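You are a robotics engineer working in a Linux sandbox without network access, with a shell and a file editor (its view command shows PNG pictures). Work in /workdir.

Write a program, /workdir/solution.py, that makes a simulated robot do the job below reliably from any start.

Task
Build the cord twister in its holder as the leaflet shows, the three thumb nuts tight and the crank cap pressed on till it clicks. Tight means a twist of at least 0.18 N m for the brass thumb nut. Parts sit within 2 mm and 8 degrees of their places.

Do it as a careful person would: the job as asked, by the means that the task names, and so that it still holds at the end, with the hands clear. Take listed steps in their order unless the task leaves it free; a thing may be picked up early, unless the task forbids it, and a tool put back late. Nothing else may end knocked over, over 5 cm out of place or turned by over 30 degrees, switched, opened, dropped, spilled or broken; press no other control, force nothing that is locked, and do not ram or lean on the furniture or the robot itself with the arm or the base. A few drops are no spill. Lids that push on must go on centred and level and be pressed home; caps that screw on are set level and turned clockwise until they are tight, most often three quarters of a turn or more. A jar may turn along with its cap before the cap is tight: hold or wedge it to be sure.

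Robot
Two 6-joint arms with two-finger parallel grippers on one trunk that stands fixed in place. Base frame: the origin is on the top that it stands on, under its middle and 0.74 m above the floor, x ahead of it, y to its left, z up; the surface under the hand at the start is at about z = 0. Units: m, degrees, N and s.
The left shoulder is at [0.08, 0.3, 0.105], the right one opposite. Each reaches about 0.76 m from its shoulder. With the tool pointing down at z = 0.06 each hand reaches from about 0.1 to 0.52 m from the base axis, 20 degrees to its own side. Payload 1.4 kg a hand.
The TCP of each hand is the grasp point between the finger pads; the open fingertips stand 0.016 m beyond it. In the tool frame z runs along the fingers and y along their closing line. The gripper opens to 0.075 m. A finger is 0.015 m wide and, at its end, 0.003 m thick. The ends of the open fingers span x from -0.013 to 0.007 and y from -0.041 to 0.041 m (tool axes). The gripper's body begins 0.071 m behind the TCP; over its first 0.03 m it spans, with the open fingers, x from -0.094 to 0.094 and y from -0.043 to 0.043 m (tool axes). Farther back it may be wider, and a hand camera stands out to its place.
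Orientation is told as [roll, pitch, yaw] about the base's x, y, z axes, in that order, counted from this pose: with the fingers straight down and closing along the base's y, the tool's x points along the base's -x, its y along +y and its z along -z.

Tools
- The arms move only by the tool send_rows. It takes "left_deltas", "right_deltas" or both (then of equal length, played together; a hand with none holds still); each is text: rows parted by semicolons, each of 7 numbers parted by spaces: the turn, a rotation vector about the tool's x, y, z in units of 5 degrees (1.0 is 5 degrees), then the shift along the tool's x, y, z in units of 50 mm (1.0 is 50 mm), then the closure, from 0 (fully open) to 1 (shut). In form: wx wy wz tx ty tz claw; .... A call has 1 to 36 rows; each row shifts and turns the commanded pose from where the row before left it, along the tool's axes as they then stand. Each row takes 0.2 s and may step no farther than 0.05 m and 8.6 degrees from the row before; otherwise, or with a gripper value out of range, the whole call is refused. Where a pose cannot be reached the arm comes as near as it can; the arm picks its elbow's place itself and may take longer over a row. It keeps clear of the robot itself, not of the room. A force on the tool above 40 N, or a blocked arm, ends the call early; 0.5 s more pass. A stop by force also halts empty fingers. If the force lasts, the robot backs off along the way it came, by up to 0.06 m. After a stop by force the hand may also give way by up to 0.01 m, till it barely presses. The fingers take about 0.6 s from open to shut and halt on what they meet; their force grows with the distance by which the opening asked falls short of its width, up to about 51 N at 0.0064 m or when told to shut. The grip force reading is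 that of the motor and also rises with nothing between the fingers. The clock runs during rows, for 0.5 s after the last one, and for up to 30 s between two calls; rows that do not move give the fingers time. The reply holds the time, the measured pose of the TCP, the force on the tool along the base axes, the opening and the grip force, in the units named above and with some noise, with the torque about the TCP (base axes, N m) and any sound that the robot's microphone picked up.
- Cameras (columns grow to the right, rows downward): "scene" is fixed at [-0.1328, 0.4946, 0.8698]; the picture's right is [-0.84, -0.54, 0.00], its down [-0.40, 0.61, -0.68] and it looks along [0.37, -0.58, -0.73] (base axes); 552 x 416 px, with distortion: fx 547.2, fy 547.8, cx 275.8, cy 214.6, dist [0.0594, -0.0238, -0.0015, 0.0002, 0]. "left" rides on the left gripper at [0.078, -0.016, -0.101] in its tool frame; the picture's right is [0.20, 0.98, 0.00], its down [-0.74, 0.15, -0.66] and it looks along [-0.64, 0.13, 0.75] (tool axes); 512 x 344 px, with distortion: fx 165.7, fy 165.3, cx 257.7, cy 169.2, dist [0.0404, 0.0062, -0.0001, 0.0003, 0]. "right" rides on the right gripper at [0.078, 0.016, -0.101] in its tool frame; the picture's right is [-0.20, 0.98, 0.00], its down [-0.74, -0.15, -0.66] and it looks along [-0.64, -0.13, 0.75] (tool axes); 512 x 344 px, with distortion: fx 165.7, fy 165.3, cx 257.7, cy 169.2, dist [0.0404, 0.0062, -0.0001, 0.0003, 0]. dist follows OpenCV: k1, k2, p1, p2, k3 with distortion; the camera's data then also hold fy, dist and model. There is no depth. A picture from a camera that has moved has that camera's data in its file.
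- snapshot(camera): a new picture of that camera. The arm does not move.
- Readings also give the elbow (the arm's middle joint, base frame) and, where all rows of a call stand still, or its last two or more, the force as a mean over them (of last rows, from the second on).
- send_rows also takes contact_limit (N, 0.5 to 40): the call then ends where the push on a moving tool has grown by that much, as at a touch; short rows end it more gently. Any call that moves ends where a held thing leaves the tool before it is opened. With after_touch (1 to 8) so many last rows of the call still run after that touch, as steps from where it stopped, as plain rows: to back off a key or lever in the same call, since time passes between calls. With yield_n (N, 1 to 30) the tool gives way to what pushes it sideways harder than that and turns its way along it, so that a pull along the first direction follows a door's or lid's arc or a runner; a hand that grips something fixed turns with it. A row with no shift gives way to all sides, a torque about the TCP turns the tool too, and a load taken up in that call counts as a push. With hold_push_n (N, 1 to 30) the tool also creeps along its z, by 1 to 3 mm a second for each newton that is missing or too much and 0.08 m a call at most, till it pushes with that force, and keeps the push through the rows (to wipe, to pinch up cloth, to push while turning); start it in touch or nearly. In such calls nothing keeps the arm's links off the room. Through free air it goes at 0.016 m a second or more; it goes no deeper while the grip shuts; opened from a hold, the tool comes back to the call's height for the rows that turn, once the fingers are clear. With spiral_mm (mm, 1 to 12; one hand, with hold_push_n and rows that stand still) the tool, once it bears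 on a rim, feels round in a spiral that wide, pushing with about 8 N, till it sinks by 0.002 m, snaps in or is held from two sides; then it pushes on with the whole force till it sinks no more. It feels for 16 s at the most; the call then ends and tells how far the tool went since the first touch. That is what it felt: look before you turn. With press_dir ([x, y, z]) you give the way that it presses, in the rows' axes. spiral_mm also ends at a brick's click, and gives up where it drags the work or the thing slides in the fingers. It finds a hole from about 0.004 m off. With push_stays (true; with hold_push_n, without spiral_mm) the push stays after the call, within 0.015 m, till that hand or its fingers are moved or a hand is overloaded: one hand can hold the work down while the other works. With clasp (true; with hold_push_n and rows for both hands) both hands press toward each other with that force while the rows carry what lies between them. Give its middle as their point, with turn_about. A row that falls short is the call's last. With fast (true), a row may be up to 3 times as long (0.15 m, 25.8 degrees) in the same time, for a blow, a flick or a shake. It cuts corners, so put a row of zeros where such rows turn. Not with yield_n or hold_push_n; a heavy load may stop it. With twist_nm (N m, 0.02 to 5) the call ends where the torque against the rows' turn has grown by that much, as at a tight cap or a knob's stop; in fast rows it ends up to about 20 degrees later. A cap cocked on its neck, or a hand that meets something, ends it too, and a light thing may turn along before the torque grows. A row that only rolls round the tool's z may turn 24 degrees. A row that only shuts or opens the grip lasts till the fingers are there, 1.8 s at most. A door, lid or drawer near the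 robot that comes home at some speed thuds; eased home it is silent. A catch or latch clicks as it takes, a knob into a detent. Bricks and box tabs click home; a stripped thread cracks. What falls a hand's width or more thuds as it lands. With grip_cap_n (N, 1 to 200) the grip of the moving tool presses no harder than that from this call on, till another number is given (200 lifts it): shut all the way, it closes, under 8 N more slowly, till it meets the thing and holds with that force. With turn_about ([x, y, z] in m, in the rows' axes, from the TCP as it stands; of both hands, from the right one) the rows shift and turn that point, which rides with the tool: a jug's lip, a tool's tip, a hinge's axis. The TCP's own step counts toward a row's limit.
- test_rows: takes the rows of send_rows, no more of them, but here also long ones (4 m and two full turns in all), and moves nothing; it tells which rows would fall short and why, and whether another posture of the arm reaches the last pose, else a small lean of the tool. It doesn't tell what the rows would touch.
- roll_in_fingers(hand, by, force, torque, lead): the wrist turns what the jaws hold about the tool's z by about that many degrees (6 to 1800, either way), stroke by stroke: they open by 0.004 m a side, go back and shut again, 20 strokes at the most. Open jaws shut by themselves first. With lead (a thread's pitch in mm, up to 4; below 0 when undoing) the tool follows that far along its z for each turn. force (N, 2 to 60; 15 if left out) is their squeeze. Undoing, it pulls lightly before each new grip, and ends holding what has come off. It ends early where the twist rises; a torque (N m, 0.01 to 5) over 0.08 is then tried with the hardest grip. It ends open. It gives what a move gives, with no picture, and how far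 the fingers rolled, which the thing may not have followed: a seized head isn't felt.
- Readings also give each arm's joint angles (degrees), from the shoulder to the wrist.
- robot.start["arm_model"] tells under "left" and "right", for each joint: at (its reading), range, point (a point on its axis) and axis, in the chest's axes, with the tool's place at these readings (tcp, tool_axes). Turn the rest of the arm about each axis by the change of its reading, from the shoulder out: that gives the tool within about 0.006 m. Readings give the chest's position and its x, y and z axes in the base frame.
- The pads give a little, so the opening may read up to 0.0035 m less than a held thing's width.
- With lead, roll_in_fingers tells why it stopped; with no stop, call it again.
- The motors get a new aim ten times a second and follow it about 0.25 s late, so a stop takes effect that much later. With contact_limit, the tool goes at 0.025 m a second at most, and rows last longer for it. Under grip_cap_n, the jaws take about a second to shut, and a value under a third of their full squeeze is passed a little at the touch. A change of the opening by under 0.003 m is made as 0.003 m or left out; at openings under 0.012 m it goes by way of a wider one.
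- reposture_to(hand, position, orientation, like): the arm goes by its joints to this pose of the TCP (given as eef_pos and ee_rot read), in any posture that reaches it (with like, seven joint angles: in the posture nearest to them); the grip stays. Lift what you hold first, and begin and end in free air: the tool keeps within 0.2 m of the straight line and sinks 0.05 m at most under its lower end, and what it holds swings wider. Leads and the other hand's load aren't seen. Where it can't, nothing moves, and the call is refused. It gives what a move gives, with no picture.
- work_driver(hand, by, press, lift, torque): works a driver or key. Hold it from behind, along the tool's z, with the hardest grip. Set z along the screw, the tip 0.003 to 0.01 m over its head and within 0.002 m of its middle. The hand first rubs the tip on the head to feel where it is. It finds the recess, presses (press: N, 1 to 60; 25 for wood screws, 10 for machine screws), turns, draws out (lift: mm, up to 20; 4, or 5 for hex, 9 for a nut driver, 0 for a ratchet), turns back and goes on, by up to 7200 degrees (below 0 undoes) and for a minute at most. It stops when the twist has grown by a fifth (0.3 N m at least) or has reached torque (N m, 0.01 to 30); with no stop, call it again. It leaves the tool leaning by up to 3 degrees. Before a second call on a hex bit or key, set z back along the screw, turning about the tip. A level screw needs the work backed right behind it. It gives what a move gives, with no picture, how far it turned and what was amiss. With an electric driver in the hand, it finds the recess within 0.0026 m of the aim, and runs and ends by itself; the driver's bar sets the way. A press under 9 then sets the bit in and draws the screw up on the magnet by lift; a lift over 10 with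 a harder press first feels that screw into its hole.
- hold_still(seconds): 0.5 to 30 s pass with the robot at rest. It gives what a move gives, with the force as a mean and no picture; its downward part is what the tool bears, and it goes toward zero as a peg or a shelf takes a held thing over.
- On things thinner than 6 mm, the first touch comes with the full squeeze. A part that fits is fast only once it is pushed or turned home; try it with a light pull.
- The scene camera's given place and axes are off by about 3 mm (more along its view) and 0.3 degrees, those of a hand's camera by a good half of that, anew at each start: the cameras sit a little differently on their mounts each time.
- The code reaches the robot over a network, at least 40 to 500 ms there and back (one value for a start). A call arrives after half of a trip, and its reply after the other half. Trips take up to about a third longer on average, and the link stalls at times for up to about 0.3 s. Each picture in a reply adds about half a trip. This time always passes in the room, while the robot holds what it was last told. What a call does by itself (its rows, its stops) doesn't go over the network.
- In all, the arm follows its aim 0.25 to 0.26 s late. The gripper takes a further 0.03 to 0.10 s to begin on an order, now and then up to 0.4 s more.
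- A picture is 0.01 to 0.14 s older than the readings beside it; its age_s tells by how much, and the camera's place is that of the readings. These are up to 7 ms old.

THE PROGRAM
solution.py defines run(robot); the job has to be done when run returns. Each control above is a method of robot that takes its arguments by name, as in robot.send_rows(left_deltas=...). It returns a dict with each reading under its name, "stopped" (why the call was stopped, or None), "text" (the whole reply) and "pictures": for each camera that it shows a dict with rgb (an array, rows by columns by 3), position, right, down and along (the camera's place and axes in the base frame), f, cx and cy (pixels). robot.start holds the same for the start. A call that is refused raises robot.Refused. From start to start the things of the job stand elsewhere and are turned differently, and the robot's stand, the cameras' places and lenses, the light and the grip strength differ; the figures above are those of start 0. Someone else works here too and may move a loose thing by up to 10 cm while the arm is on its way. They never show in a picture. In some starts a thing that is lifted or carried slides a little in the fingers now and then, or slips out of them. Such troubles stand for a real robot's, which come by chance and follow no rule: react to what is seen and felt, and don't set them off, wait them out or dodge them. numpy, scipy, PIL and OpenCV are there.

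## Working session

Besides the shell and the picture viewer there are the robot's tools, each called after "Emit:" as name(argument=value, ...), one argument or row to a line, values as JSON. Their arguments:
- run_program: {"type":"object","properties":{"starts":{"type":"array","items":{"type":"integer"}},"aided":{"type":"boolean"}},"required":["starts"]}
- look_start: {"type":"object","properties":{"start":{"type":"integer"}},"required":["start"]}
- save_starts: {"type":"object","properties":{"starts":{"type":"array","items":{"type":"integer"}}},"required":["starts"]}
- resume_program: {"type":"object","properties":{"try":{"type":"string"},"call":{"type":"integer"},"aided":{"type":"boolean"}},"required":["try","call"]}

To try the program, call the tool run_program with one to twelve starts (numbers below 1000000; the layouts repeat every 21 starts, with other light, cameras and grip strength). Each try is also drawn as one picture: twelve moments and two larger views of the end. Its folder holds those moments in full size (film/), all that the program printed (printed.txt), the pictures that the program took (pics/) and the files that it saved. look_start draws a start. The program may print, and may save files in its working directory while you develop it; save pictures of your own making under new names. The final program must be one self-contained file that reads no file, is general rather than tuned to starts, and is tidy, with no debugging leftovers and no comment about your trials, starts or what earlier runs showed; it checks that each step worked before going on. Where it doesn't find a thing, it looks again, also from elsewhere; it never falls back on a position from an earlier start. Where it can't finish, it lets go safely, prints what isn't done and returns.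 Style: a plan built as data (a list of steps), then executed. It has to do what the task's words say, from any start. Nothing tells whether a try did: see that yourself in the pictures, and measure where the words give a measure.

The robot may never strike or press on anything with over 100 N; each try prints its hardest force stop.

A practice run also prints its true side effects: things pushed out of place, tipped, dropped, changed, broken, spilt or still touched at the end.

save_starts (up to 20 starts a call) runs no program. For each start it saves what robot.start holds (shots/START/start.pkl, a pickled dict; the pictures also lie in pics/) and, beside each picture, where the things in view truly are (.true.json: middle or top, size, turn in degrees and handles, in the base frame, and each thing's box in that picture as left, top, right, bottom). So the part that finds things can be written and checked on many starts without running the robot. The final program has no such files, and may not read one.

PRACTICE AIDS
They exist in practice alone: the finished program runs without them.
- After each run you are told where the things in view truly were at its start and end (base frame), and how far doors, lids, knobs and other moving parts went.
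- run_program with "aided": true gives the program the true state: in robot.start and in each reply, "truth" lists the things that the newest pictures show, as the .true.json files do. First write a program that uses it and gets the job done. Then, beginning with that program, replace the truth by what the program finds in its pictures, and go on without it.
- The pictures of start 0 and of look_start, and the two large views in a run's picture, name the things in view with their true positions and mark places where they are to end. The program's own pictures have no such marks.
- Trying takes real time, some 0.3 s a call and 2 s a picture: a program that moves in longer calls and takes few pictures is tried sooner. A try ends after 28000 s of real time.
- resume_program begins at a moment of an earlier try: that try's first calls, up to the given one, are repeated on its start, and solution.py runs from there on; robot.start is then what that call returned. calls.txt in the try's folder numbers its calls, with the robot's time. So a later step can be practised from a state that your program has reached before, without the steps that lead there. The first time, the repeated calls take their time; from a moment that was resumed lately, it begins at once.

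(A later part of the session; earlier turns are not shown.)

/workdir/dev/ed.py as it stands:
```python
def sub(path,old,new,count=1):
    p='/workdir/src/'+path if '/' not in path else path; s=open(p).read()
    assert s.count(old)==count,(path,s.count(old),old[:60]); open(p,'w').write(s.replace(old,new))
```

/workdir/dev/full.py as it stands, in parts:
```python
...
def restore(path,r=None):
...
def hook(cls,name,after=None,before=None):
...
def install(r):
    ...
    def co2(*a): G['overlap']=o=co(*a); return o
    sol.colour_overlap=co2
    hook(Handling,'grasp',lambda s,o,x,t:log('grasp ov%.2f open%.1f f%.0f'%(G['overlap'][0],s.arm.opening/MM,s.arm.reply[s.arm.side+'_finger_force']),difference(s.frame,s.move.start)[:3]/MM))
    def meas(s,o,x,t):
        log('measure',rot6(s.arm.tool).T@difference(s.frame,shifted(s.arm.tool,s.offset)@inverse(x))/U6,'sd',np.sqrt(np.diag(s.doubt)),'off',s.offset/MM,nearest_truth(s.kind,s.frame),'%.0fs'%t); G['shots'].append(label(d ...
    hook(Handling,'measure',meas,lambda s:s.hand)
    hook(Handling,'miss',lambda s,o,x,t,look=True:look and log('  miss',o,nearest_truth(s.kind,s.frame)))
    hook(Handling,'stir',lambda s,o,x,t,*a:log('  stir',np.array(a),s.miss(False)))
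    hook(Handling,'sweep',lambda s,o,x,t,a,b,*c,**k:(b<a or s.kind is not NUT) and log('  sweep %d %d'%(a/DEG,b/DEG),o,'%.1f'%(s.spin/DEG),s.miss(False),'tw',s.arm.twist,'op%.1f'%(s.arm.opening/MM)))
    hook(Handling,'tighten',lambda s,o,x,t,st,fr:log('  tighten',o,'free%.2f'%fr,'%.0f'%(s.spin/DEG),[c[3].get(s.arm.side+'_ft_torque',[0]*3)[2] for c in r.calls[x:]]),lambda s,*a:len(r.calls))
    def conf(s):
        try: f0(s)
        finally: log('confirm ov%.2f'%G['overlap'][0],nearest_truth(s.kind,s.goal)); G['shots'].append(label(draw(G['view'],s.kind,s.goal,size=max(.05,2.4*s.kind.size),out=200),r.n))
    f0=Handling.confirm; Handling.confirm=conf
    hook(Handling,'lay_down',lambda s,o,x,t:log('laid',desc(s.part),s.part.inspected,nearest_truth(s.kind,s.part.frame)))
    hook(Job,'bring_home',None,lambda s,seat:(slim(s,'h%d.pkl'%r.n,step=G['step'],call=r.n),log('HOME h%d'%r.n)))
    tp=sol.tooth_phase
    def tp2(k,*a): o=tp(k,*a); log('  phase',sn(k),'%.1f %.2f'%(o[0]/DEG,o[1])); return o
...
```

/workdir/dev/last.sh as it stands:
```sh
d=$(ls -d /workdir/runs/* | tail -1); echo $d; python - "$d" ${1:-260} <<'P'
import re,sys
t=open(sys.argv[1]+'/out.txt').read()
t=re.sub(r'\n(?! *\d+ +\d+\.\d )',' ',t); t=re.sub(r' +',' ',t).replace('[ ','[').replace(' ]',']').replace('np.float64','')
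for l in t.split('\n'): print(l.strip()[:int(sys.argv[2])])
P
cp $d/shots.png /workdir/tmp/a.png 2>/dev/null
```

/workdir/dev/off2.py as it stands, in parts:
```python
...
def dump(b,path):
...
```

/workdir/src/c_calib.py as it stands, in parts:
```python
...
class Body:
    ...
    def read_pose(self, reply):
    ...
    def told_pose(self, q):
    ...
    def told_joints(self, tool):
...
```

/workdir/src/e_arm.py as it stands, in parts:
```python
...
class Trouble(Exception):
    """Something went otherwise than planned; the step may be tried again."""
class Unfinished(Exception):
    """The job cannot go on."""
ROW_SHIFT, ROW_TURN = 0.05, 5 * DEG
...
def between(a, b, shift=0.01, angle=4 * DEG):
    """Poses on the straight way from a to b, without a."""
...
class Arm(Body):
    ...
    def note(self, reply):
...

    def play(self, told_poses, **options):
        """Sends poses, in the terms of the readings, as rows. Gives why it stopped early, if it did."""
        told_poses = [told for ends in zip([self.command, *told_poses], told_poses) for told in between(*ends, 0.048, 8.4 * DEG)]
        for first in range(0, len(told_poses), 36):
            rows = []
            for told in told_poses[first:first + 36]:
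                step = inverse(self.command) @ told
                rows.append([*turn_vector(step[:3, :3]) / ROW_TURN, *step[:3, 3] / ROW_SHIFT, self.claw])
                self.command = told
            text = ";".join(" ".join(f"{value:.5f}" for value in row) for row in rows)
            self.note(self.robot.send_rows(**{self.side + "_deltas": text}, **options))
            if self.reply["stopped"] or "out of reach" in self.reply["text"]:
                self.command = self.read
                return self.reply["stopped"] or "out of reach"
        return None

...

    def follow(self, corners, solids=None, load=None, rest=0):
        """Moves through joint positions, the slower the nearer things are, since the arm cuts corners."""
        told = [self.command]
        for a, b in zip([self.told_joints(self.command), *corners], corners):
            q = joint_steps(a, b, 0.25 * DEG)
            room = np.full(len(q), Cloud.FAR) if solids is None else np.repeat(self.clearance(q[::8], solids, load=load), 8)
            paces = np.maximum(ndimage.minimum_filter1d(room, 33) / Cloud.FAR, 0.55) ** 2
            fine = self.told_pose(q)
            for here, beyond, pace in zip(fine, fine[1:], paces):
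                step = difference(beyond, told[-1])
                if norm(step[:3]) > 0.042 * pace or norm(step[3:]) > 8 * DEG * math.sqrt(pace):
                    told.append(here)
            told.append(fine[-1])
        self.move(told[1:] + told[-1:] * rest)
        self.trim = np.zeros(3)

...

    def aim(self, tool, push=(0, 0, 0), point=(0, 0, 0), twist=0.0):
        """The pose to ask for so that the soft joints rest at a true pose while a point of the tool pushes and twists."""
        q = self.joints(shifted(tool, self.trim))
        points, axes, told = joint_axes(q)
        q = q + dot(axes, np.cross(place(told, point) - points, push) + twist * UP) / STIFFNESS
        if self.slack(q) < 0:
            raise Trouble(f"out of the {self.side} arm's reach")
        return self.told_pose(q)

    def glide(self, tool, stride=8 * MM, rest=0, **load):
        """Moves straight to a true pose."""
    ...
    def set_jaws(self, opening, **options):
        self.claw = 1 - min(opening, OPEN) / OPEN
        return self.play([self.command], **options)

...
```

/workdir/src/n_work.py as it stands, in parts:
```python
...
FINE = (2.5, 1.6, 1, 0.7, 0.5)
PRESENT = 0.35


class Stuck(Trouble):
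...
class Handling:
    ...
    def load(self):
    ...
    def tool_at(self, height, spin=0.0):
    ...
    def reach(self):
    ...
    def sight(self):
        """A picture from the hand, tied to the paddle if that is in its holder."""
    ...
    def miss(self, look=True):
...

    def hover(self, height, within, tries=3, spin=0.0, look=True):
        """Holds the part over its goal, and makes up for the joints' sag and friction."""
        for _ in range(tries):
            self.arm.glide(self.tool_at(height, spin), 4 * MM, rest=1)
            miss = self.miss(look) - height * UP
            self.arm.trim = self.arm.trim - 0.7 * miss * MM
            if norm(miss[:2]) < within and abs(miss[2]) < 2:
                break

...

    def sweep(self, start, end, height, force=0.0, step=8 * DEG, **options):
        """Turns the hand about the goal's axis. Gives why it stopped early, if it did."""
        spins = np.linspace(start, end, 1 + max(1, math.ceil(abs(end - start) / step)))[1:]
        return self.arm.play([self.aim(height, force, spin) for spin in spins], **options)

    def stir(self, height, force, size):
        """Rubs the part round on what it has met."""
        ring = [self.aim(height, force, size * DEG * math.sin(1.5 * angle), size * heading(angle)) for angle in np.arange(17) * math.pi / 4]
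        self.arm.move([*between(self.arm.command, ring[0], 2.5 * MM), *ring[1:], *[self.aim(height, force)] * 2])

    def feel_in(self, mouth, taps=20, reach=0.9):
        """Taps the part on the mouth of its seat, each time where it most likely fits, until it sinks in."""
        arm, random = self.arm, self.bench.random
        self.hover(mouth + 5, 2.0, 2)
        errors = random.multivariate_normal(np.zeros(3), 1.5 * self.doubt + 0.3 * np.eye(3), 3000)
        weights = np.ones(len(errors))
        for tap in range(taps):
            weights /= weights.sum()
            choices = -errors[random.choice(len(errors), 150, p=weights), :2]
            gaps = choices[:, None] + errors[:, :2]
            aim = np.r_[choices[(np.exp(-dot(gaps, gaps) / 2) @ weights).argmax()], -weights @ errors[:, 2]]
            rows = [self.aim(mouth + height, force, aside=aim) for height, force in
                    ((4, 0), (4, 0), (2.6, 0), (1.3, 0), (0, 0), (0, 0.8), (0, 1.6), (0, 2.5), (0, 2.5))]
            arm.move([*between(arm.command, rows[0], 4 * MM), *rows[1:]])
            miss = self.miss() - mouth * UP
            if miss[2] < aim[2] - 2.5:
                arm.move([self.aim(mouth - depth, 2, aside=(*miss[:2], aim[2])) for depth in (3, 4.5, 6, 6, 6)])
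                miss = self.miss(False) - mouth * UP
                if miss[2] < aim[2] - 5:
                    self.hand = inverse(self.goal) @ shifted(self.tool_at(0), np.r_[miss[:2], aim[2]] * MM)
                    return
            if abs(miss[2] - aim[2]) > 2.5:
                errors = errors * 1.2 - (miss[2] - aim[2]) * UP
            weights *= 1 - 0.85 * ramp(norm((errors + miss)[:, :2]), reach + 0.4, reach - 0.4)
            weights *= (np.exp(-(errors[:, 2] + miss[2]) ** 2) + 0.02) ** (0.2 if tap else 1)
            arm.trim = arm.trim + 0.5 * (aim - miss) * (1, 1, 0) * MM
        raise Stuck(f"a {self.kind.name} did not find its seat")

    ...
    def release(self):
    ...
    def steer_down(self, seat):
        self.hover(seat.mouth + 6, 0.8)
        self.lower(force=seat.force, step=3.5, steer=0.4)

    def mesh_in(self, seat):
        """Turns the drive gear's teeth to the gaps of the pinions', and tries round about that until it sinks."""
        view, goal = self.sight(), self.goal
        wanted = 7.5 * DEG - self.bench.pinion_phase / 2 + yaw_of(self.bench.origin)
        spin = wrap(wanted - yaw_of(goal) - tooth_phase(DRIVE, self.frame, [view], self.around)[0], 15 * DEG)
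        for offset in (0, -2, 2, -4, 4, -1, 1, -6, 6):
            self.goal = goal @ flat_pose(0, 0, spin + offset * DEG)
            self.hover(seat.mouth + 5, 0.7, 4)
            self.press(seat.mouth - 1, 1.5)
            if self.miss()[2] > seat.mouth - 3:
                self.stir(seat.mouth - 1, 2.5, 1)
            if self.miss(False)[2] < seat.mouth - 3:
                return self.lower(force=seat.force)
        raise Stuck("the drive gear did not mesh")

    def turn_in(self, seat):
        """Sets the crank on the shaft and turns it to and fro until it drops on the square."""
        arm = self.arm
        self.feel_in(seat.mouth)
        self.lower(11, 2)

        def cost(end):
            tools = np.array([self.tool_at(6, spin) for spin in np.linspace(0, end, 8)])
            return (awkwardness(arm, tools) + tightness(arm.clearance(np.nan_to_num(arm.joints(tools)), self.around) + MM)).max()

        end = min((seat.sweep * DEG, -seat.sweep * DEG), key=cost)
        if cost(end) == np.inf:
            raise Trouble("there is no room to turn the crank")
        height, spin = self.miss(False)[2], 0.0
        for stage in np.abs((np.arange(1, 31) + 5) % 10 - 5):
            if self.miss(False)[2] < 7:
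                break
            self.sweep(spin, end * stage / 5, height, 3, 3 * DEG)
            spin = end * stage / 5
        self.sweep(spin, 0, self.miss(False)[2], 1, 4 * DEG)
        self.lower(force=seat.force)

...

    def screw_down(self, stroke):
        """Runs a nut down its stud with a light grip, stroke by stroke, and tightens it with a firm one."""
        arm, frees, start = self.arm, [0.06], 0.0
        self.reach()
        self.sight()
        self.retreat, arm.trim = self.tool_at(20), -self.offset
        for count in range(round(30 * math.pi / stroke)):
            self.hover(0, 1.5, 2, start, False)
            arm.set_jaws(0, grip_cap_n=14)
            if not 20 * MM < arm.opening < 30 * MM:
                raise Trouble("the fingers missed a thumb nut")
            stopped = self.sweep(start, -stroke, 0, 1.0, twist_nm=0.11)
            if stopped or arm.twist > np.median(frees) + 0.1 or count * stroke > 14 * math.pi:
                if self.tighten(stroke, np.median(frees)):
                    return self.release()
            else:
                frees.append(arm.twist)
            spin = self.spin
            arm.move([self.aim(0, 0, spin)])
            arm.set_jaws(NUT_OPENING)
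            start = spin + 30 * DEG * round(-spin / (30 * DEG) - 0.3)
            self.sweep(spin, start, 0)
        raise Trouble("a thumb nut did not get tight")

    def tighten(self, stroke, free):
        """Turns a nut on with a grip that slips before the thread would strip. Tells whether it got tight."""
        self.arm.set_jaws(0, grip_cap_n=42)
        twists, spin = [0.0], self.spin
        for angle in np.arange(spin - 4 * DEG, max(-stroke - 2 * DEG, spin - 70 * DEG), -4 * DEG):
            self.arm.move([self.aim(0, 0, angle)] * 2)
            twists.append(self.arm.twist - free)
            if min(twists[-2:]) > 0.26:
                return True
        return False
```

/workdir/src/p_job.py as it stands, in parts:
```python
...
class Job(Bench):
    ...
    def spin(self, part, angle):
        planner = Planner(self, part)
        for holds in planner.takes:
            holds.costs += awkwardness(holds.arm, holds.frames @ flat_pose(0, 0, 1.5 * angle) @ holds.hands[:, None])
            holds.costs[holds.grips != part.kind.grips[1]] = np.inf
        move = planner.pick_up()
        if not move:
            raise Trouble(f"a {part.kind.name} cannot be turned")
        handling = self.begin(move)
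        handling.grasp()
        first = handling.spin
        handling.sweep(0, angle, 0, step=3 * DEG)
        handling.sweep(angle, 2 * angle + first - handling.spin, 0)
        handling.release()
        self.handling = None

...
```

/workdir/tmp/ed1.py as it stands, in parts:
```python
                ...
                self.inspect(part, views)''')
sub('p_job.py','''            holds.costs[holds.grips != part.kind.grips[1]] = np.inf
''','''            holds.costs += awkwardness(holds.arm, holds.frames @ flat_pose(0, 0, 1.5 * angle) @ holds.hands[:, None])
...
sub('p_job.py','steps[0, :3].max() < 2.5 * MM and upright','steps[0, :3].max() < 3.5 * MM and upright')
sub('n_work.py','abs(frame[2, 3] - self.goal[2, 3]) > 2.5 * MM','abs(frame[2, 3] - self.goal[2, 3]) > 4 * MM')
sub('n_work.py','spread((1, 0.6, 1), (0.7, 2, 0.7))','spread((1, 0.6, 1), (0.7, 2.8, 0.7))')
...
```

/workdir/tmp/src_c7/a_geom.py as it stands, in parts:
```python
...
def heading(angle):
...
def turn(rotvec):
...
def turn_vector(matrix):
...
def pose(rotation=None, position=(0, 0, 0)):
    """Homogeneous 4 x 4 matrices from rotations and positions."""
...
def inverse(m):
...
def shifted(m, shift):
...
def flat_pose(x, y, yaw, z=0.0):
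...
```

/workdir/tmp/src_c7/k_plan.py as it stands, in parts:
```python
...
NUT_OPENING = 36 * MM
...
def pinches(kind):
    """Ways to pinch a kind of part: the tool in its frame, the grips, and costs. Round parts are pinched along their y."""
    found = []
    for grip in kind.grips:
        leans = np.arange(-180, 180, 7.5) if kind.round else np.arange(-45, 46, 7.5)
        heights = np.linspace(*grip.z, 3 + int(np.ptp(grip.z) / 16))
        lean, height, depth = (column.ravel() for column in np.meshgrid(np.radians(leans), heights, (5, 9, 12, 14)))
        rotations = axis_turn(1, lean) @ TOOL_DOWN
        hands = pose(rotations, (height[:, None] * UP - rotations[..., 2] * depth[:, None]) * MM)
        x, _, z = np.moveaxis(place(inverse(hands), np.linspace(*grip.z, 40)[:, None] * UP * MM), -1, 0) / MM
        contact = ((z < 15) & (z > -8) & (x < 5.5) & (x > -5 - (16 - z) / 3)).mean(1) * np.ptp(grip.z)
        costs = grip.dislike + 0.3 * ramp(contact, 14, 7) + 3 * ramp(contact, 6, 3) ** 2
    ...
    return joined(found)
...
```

```bash
cd /workdir; ls -l --time-style=full-iso runs/040_start35/*.pkl | awk '{print $7,$9}' | sort | cut -c1-8,19- | tr '\n' ' '; echo; ls -l --time-style=full-iso runs/039_start35/s*.pkl | awk '{print $7,$9}' | sort | cut -c1-8,19- | tr '\n' ' '; sh dev/last.sh 200 | sed -n '/STEP s19/,/STEP s22/p' | grep " sweep " | awk '{printf "%s|", $0; if (NR%2==0) print ""}' | sed 's/sweep //g; s/None //g; s/stopped.*one//' | cut -c1-170
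```

```text
05:27:16 runs/040_start35/s11.pkl 05:28:15 runs/040_start35/h385.pkl 05:29:42 runs/040_start35/s12.pkl 05:29:56 runs/040_start35/h438.pkl 05:30:36 runs/040_start35/s13.pkl 05:30:49 runs/040_start35/h470.pkl 05:31:24 runs/040_start35/s14.pkl 05:31:34 runs/040_start35/h498.pkl 05:32:27 runs/040_start35/s15.pkl 05:32:37 runs/040_start35/h527.pkl 05:33:45 runs/040_start35/s16.pkl 05:33:58 runs/040_start35/h579.pkl 05:36:39 runs/040_start35/s17.pkl 05:36:57 runs/040_start35/h639.pkl 05:37:34 runs/040_start35/s18.pkl 05:37:48 runs/040_start35/h665.pkl 05:38:23 runs/040_start35/h682.pkl 05:39:00 runs/040_start35/s19.pkl 05:53:22 runs/040_start35/s20.pkl 06:03:09 runs/040_start35/s21.pkl 06:21:50 runs/040_start35/s22.pkl 06:22:03 runs/040_start35/h1031.pkl 06:22:29 runs/040_start35/last.pkl 06:22:29 runs/040_start35/pics.pkl 06:22:29 runs/040_start35/calls.pkl 
04:50:16 runs/039_start35/s0.pkl 04:53:53 runs/039_start35/s1.pkl 04:55:03 runs/039_start35/s2.pkl 04:55:04 runs/039_start35/s3.pkl 04:55:54 runs/039_start35/s4.pkl 04:55:54 runs/039_start35/s5.pkl 04:57:18 runs/039_start35/s6.pkl 04:58:23 runs/039_start35/s7.pkl 04:59:51 runs/039_start35/s8.pkl 05:02:18 runs/039_start35/s9.pkl 05:04:47 runs/039_start35/s10.pkl 05:08:08 runs/039_start35/s11.pkl 704 1178.7 0 -119 -119.4 [0.2 -0.2 -2.5] tw 0.18 op24.8|712 1194.2 0 -119 -119.5 [1.5 -0.8 0.1] tw 0.06 op24.8|
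718 1207.6 0 -119 -119.6 [0.9 0.1 -2.5] tw 0.14 op24.8|724 1221.6 0 -119 -119.4 [1.4 -0.4 -0.7] tw 0.06 op24.8|
730 1235.5 0 -119 -119.4 [0.7 -0.6 -0.6] tw 0.12 op24.8|736 1250.3 0 -119 -119.0 [0.5 -0.3 -2.5] tw 0.11 op24.8|
742 1263.9 1 -119 -119.6 [0.5 -0.1 -1.1] tw 0.1 op24.8|748 1277.9 0 -119 -119.3 [0.8 -0.8 -1.6] tw 0.05 op24.8|
754 1291.5 0 -119 -119.5 [-0. -0.6 0.1] tw 0.09 op24.8|760 1305.7 0 -119 -119.8 [0.7 -0.8 -1.] tw 0.08 op24.8|
766 1318.7 0 -119 -119.6 [1.4 -0.9 -1.] tw 0.13 op24.6|772 1333.5 0 -119 -119.1 [0.4 0.1 -2.5] tw 0.12 op24.8|
778 1347.2 0 -119 -119.5 [0.2 -0.4 -0.6] tw 0.09 op24.8|784 1360.8 0 -119 -119.4 [-0.1 0.5 -0.4] tw 0.12 op24.8|
790 1374.8 0 -119 -119.0 [0.8 -0.6 -2.6] tw 0.06 op24.8|797 1390.6 0 -119 -119.4 [-0.9 0.7 -2.4] tw 0.1 op24.8|
803 1404.3 0 -119 -119.6 [0.6 0. -0.8] tw 0.07 op24.8|809 1418.0 0 -119 -119.5 [1.7 -0.9 -1.5] tw 0.07 op24.6|
815 1427.0 0 -119  -10.7 [0.6 -1.7 -1.7] tw -0.17 op24.8|834 1457.8 0 -210 -209.1 [-0. 0.6 -1.1] tw 0.1 op25.4|
840 1476.5 0 -210 -209.2 [-0. 0.7 0.7] tw 0.08 op25.1|846 1496.1 0 -210 -209.2 [0.1 -0.3 0.4] tw 0.09 op24.6|
852 1516.8 0 -210 -209.1 [0.1 -0.8 -0.2] tw 0.07 op24.6|858 1536.4 0 -210 -208.9 [0.2 -0.6 -0.5] tw 0.05 op24.6|
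864 1556.4 1 -210 -209.1 [-0.1 -0.3 -0.5] tw 0.1 op24.6|870 1577.0 0 -210 -209.2 [0. -1.1 -0.2] tw 0.1 op24.6|
877 1597.5 0 -210 -209.3 [0.7 -2.3 -0.2] tw 0.06 op24.6|883 1618.3 0 -210 -209.3 [-0.1 -2. -0.8] tw 0.05 op24.6|
890 1639.9 0 -210 -209.0 [1. -1.4 -0.4] tw 0.09 op24.6|896 1654.8 1 -210  -66.4 [0.5 -0.7 0.5] tw -0.06 op24.6|
913 1683.7 0 -210 -209.1 [0.6 -0.1 -0.5] tw 0.06 op24.8|919 1703.6 0 -210 -209.1 [-0.1 -0. -1.2] tw 0.09 op24.8|
925 1722.9 0 -210 -209.1 [0.5 0. -0.9] tw 0.08 op24.8|931 1742.0 0 -210 -208.8 [0.6 0.5 -0.2] tw 0.09 op24.8|
937 1761.1 1 -210 -209.2 [0.2 0.1 -0.3] tw 0.09 op24.8|943 1781.5 0 -210 -208.8 [-0.1 0.1 -1.5] tw 0.09 op24.8|
949 1799.2 1 -210  -123.0 [0.7 0.6 -0.9] tw -0.02 op24.6|
997 1868.7 -10 -210 -209.4 [1.3 -1. -0.9] tw 0.07 op24.8|1003 1889.2 0 -210 -209.5 [-0.4 0.4 -0.5] tw 0.09 op24.8|
1009 1907.2 0 -210  -132.0 [-0.2 -0.1 -0.5] tw -0.05 op24.8|
```

View /workdir/runs/040_start35/film.png

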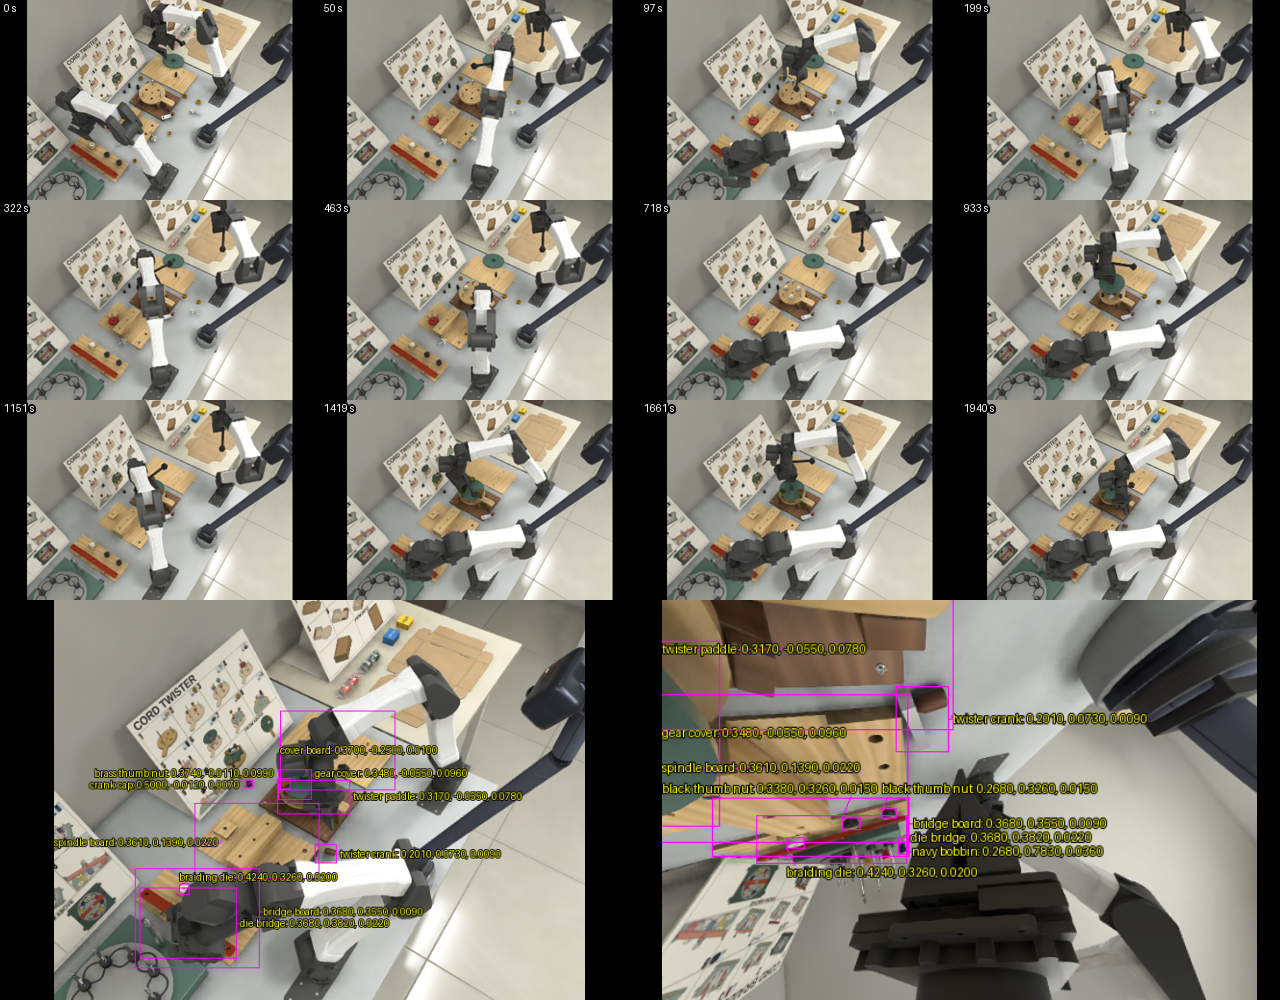

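```bash
cd /workdir; export OMP_NUM_THREADS=1 OPENBLAS_NUM_THREADS=1
cat > tmp/t64.py <<'E'
import sys;sys.path.insert(0,'/workdir/dev')
from full import *
np.set_printoptions(precision=2)
job=restore('runs/039_start35/last.pkl')['job']
C=[c for c in pickle.load(open('runs/039_start35/calls.pkl','rb')) if c[0]<=338]+pickle.load(open('runs/040_start35/calls.pkl','rb'))
st=pickle.load(open('shots/14/start.pkl','rb'))
rows_out=[]
for arm in job.arms:
    cmd=None; D=[]
    for n,name,kw,r in C:
        if arm.side+'_deltas' not in kw: continue
        R=np.array([x.split() for x in kw[arm.side+'_deltas'].split(';')],float)
        if cmd is None:   # first call ends at the parked pose
            cmd=arm.told_pose(PARKED[arm.side]); continue
        Q=[arm.told_joints(cmd)]
        for v in R: cmd=cmd@pose(turn(v[:3]*ROW_TURN),v[3:6]*ROW_SHIFT); Q.append(arm.told_joints(cmd))
        Q=np.array(Q); q=arm.told_joints(arm.read_pose(r))
        if r['stopped'] or 'out of reach' in r['text']: cmd=arm.read_pose(r); continue
        D.append((n,Q,q,r[arm.side+'_opening'],arm.read_pose(r)[:3,3]-cmd[:3,3]))
    pickle.dump(D,open('tmp/track_%s.pkl'%arm.side,'wb'))
    # long travels only: error against the direction of the last motion
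    L=[d for d in D if np.abs(d[1][-1]-d[1][0]).max()>15*DEG and d[0]<696]
    for j in range(6):
        e=[];s=[]
        for n,Q,q,o,_ in L:
            dq=np.diff(Q[:,j]); dq=dq[np.abs(np.diff(Q,axis=0)).max(1)>1e-5]; m=dq[-3:].sum()
            if abs(m)>1*DEG: e.append((q[j]-Q[-1,j])/DEG); s.append(np.sign(m))
        e=np.array(e);s=np.array(s); print(arm.side,'J',j+1,len(e),'up %.2f+-%.2f  down %.2f+-%.2f'%(np.median(e[s>0]),e[s>0].std(),np.median(e[s<0]),e[s<0].std()))
for side,ns in (('right',range(578,592)),('right',range(437,446)),('left',range(384,400))):
    for n,Q,q,o,e in pickle.load(open('tmp/track_%s.pkl'%side,'rb')):
        if n in ns: print(n,len(Q)-1,'dq',(Q[-1]-Q[max(-4,-len(Q))])/DEG,'err',(q-Q[-1])/DEG,e/MM)
E
python tmp/t64.py
```

```text
right J 1 37 up -0.01+-0.25  down 0.32+-0.63
right J 2 47 up 0.21+-0.47  down 0.08+-0.37
right J 3 35 up -0.10+-0.71  down 0.32+-0.68
right J 4 27 up -0.27+-0.52  down 0.07+-0.43
right J 5 27 up -0.25+-0.12  down 0.24+-0.30
right J 6 43 up -0.28+-0.44  down -0.01+-0.28
left J 1 31 up -0.05+-0.36  down 0.21+-0.22
left J 2 46 up -0.47+-0.39  down 0.21+-0.33
left J 3 30 up -0.09+-0.27  down 0.20+-0.49
left J 4 28 up -0.37+-0.30  down -0.01+-0.40
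left J 5 24 up -0.21+-0.22  down 0.20+-0.29
left J 6 33 up -0.33+-0.34  down 0.02+-0.28
578 1 dq [0. 0. 0. 0. 0. 0.] err [ 0.32  1.27 -0.76 -0.28 -0.06 -0.1 ] [ 2.35  2.87 -5.92]
579 4 dq [ 0.08 -0.57 -2.93  3.7  -0.05  0.08] err [ 0.28  0.87  0.11 -0.81 -0.05 -0.25] [ 1.25  2.31 -6.83]
580 36 dq [ 2.35  5.15 -0.23  0.8  -0.85 13.24] err [-0.01  0.34  0.01 -0.64  0.01 -0.07] [ 1.94  2.21 -1.73]
581 5 dq [-0.    2.94  0.   -0.    0.    0.  ] err [-0.02  0.59 -0.79 -0.37  0.06  0.1 ] [ 3.02  3.66 -0.04]
583 3 dq [ 0.68 -2.07  4.74 -3.39 -1.52 -0.6 ] err [ 0.01  1.87 -1.56  0.44  0.16  0.2 ] [ 2.76  4.26 -5.59]
585 3 dq [-0.01 -0.07 -0.83  0.91  0.    0.01] err [ 0.05  1.76 -0.71 -0.16  0.21  0.14] [ 1.91  3.98 -8.7 ]
587 9 dq [-0.    0.48  0.35  0.38  0.58 -0.02] err [ 0.04  0.86 -1.05 -0.66 -0.54  0.18] [5.47 4.81 0.24]
589 12 dq [-0.    0.48  0.35  0.38  0.58 -0.02] err [-0.01  0.95 -1.24 -0.45 -0.48  0.21] [5.47 4.58 0.33]
591 12 dq [ 0.    0.48  0.35  0.38  0.58 -0.02] err [ 0.07  0.84 -1.07 -0.58 -0.46  0.04] [4.92 4.79 0.33]
437 1 dq [0. 0. 0. 0. 0. 0.] err [ 0.29  1.   -1.38  0.63 -0.31 -0.25] [ 1.72  2.35 -2.21]
438 5 dq [ 0.06 -0.07 -3.29  3.54 -0.18 -0.03] err [ 0.23  0.8  -0.49 -0.28  0.02 -0.22] [ 1.44  2.65 -3.91]
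439 36 dq [ 3.1  -0.54  1.16  0.73 -2.49 20.24] err [ 0.18  1.02 -1.4   0.32 -0.01 -0.59] [1.64 4.   0.15]
440 6 dq [-0.  6. -0.  0.  0.  0.] err [ 0.11  0.21 -0.97  0.38  0.05 -0.25] [0.53 2.12 3.15]
442 4 dq [-0.03 -0.46  1.96 -1.61 -0.19  0.05] err [ 0.14  0.88 -1.37  0.58  0.03 -0.26] [1.12 3.23 0.49]
444 2 dq [-0.09 -0.23 -0.02  0.24  0.01  0.1 ] err [ 0.13  1.04 -1.2   0.35  0.01 -0.27] [ 1.43  3.44 -1.25]
384 1 dq [0. 0. 0. 0. 0. 0.] err [ 0.11  0.48 -0.46  0.06  0.12 -0.26] [ 1.56  0.98 -1.53]
385 5 dq [-0.06 -0.43 -2.73  3.16  0.05 -0.02] err [ 0.23  0.47  0.21 -0.49 -0.02 -0.18] [ 1.14  1.39 -4.06]
386 36 dq [-0.  10.5 -0.   0.   0.   0. ] err [-0.24 -0.41 -0.    0.23 -0.28  0.2 ] [-2.59 -0.2   2.37]
387 3 dq [-0.   2.5 -0.  -0.   0.  -0. ] err [-0.18 -0.44  0.18  0.12 -0.05  0.22] [-1.85  0.43  2.26]
390 6 dq [-0.07 -1.18  3.76 -3.45  0.24 -2.02] err [-0.03  0.62 -0.56  0.59 -0.26  0.19] [-0.67 -0.41 -2.71]
392 2 dq [-0.03 -0.01 -0.74  0.76  0.    0.03] err [-0.1   0.57 -0.05  0.29 -0.21  0.15] [-1.34 -0.11 -4.61]
394 2 dq [-0.03  0.15 -0.81  0.67  0.    0.03] err [-0.03  0.42 -0.01  0.   -0.23  0.1 ] [-0.57 -0.58 -3.56]
396 2 dq [-0.03 -0.16  0.29 -0.12  0.    0.03] err [ 0.03  0.51 -0.27  0.23 -0.31 -0.02] [-0.31 -0.56 -3.25]
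398 8 dq [-0.01  0.08  0.29 -0.17 -0.17  0.01] err [ 0.03  0.15 -0.57  0.39  0.47 -0.04] [1.46 0.02 2.36]
```

```bash
cd /workdir; export OMP_NUM_THREADS=1 OPENBLAS_NUM_THREADS=1; cat > tmp/ed2.py <<'E'
import sys;sys.path.insert(0,'/workdir/dev')
from ed import sub
import re
s=open('/workdir/src/e_arm.py').read()
a=s.index('    def play(self'); b=s.index('    def follow(self')
s=s[:a]+'''    def play(self, steps, **options):
        """Sends poses, in the terms of the readings, and finger openings as rows. Gives why it stopped early, if it did."""
        rows = []
        for step in steps:
            if np.isscalar(step):
                self.claw, step = 1 - min(step, OPEN) / OPEN, self.command
            for told in between(self.command, step, 0.048, (25 if options.get("fast") else 8.4) * DEG):
                way, self.command = inverse(self.command) @ told, told
                rows.append(" ".join(f"{value:.5f}" for value in (*turn_vector(way[:3, :3]) / ROW_TURN, *way[:3, 3] / ROW_SHIFT, self.claw)))
        for first in range(0, len(rows), 36):
            try:
                self.note(self.robot.send_rows(**{self.side + "_deltas": ";".join(rows[first:first + 36])}, **options))
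            except self.robot.Refused as refusal:
                raise Unfinished(f"a move was refused: {refusal}") from None
            if self.reply["stopped"] or "out of reach" in self.reply["text"]:
                self.command = self.read
                return self.reply["stopped"] or "out of reach"
        return None

    def move(self, steps, **options):
        stopped = self.play(steps, **options)
        if stopped:
            raise Trouble(f"the {self.side} arm was {stopped.split(';')[0]}")

'''+s[b:]
s=s.replace('''        self.claw = 1 - min(opening, OPEN) / OPEN
        return self.play([self.command], **options)''','''        self.play([opening], **options)''')
open('/workdir/src/e_arm.py','w').write(s)

s=open('/workdir/src/n_work.py').read()
a=s.index('    def hover(self'); b=s.index('    def aim(self')
s=s[:a]+'''    def hover(self, *heights, look=True):
        """Comes down over the goal in steps, making up for the joints' sag and friction at each."""
        for height in heights:
            self.arm.glide(self.tool_at(height), 4 * MM, rest=1)
            self.arm.trim = self.arm.trim - 0.7 * (self.miss(look) - height * UP) * MM

'''+s[b:]
a=s.index('    def sweep(self'); b=s.index('    def stir(self')
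s=s[:a]+'''    def arc(self, start, end, height, force, step):
        """The poses that turn the hand about the goal's axis."""
        return [self.aim(height, force, spin) for spin in np.linspace(start, end, 1 + max(1, math.ceil(abs(end - start) / step)))[1:]]

    def sweep(self, start, end, height, force=0.0, step=3 * DEG):
        self.arm.move(self.arc(start, end, height, force, step))

'''+s[b:]
a=s.index('    def screw_down(self')
s=s[:a]+'''    def screw_down(self, stroke):
        """Runs a nut down its stud with a light grip that slips once it is snug, and tightens it with a firm one."""
        arm, twists = self.arm, []
        self.reach()
        self.sight()
        self.retreat, arm.trim = self.tool_at(20), -self.offset
        self.hover(8, 3, 0, look=False)
        for turns in (NUT_TURNS, 1, 2, 3):
            for _ in range(math.ceil(2 * math.pi * turns / stroke)):
                arm.move([*self.regrip(), *self.arc(0, -stroke, 0, 1, 21 * DEG), self.aim(0, 1, -stroke)], fast=True, grip_cap_n=14)
                if not 20 * MM < arm.opening < 30 * MM:
                    raise Trouble("the fingers missed a thumb nut")
                twists.append(arm.twist)
                arm.trim = arm.trim - 0.3 * (self.miss(False)[2] + 1) * MM * UP
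            arm.move(self.regrip(), fast=True, grip_cap_n=46)
            if self.tighten(stroke, np.median(twists[:8])):
                return self.release()
        raise Trouble("a thumb nut did not get tight")

    def regrip(self):
        """The steps that let go of a nut, turn the hand back and close it again."""
        return [self.aim(0, 0, self.spin), NUT_OPENING, *self.arc(self.spin, 0, 0, 0, 21 * DEG), self.aim(0), 0.0]

    def tighten(self, stroke, free):
        """Turns a nut on with a grip that slips before the thread would strip. Tells whether it got tight."""
        twists = []
        for spin in np.arange(6 * DEG, stroke, 4 * DEG):
            self.arm.move([self.aim(0, 0, -spin)] * 2)
            twists.append(self.arm.twist - free)
            if sum(twist > TIGHT for twist in twists) >= 3:
                return True
            if len(twists) > 10 and max(twists) < TIGHT / 2:
                break
        return False
'''
open('/workdir/src/n_work.py','w').write(s)
sub('n_work.py','PRESENT = 0.35\n','PRESENT = 0.35\nNUT_TURNS, TIGHT = 6.3, 0.25\n')
sub('n_work.py','self.hover(mouth + 5, 2.0, 2)','self.hover(mouth + 8, mouth + 5)')
sub('n_work.py','((4, 0), (4, 0), (2.6, 0), (1.3, 0), (0, 0), (0, 0.8), (0, 1.6), (0, 2.5), (0, 2.5))','((5, 0), (5, 0), (3.2, 0), (1.6, 0), (0, 0), (-0.6, 0.8), (-1.2, 1.6), (-1.8, 2.5), (-1.8, 2.5))')
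sub('n_work.py','for depth in (3, 4.5, 6, 6, 6)','for depth in (3.5, 5, 6.5, 6.5, 6.5)')
sub('n_work.py','self.hover(seat.mouth + 6, 0.8)','self.hover(seat.mouth + 10, seat.mouth + 7, seat.mouth + 4)')
sub('n_work.py','''        for offset in (0, -2, 2, -4, 4, -1, 1, -6, 6):
            self.goal = goal @ flat_pose(0, 0, spin + offset * DEG)
            self.hover(seat.mouth + 5, 0.7, 4)
''','''        for tried, offset in enumerate((0, -2, 2, 0, -4, 4, -1, 1, -6, 6)):
            self.goal = shifted(goal @ flat_pose(0, 0, spin + offset * DEG), min(tried, 2) * 0.6 * MM * heading(2.4 * tried))
            self.hover(*(seat.mouth + np.array([14, 10, 6.5, 3])))
''')
sub('n_work.py','self.stir(seat.mouth - 1, 2.5, 1)','self.stir(seat.mouth - 1, 2.5, 1.5)')
sub('n_work.py','self.sweep(spin, end * stage / 5, height, 3, 3 * DEG)','self.sweep(spin, end * stage / 5, height, 3)')
sub('p_job.py','handling.sweep(0, angle, 0, step=3 * DEG)','handling.sweep(0, angle, 0)')
sub('k_plan.py','leans = np.arange(-180, 180, 7.5) if kind.round else np.arange(-45, 46, 7.5)','leans = np.arange(-180, 180, 7.5) if kind.round else np.arange(-90, 91, 15) if grip.dislike > 3 else np.arange(-45, 46, 7.5)')
sub('/workdir/dev/full.py',"""lambda s,o,x,t,a,b,*c,**k:(b<a or s.kind is not NUT) and log('  sweep %d %d'%(a/DEG,b/DEG),o,""","""lambda s,o,x,t,a,b,*c,**k:log('  sweep %d %d'%(a/DEG,b/DEG),""")
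sub('/workdir/dev/full.py',"""    hook(Handling,'tighten',""","""    hook(Handling,'regrip',lambda s,o,x,t:log('  regrip %.1f'%(s.spin/DEG),s.miss(False),'tw',s.arm.twist,'op%.1f'%(s.arm.opening/MM)))
    hook(Handling,'tighten',""")
E
python tmp/ed2.py; cat tmp/t54.py; python - <<'E'
import json,glob
for n in range(21):
    T={}
    for f in glob.glob('/workdir/shots/%d/pics/*.true.json'%n):
        D=json.load(open(f)); D=D if isinstance(D,list) else D.get('things',D)
        for t in D:
            if 'centre' in t: T[(t['name'],tuple(t['centre']))]=t
    c=lambda s:[t for t in T.values() if t['name']==s]
    print(n,sum(len(c(s)) for s in ('brass bush','pinion spindle','spacer','drive gear','gear cover','twister crank','brass thumb nut','crank cap')),'crank',[t['tilt'] for t in c('twister crank')],'cover',[t['tilt'] for t in c('gear cover')],'drive',[t['tilt'] for t in c('drive gear')],[(t['centre'][:2],t['yaw']) for s in('twister paddle','spindle board','cover board') for t in c(s)])
E
```

```text
import sys;sys.path.insert(0,'dev')
from full import *
for n in sys.argv[1:]:
    b=undump('tmp/bench_%s.pkl'%n,views=False); b.__class__=Job; G['job']=b; b.parts+=true_parts(b.truth,b.M); o=[]
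    for seat in SEATS:
        for p in b.loose(seat.kind):
            t=time.process_time(); m,d=Planner(b,p).towards(seat)
            o.append('%s:%s%s(%d)'%(sn(p.kind)[:3],'%.1f'%m.cost if m else 'NONE'+desc(p),'' if d else 'r',time.process_time()-t))
            if m: break
        p.frame=seat.frames(b.origin)[0]; p.seated=True
        if seat.kind is COVER:
            for s in NUT_SEATS: o.append(str([int(widest_stroke(a,Part(NUT,s.frames(b.origin)[0]),b.solids())[1]/DEG+.5) for a in b.arms]))
    print(n,*o,flush=True)
0 16 crank [0] cover [0] drive [0] []
1 16 crank [0] cover [4] drive [36] []
2 16 crank [0] cover [0] drive [0] []
3 15 crank [0] cover [5] drive [0] [([0.317, -0.255], -90.0)]
4 14 crank [11] cover [0] drive [0] []
5 15 crank [0] cover [0] drive [0] []
6 14 crank [0] cover [0] drive [36] []
7 16 crank [0] cover [0] drive [0] []
8 15 crank [0] cover [0] drive [0] []
9 15 crank [0] cover [0] drive [0] []
10 16 crank [0] cover [0] drive [0] []
11 15 crank [0] cover [0] drive [0] []
12 16 crank [0] cover [0] drive [0] []
13 16 crank [0] cover [0] drive [0] []
14 16 crank [22] cover [6] drive [0] []
15 15 crank [0] cover [6] drive [0] []
16 15 crank [0] cover [0] drive [0] []
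17 15 crank [0] cover [0] drive [0] []
18 14 crank [0] cover [0] drive [0] []
19 14 crank [0] cover [0] drive [0] []
20 0 crank [] cover [] drive [] []
```

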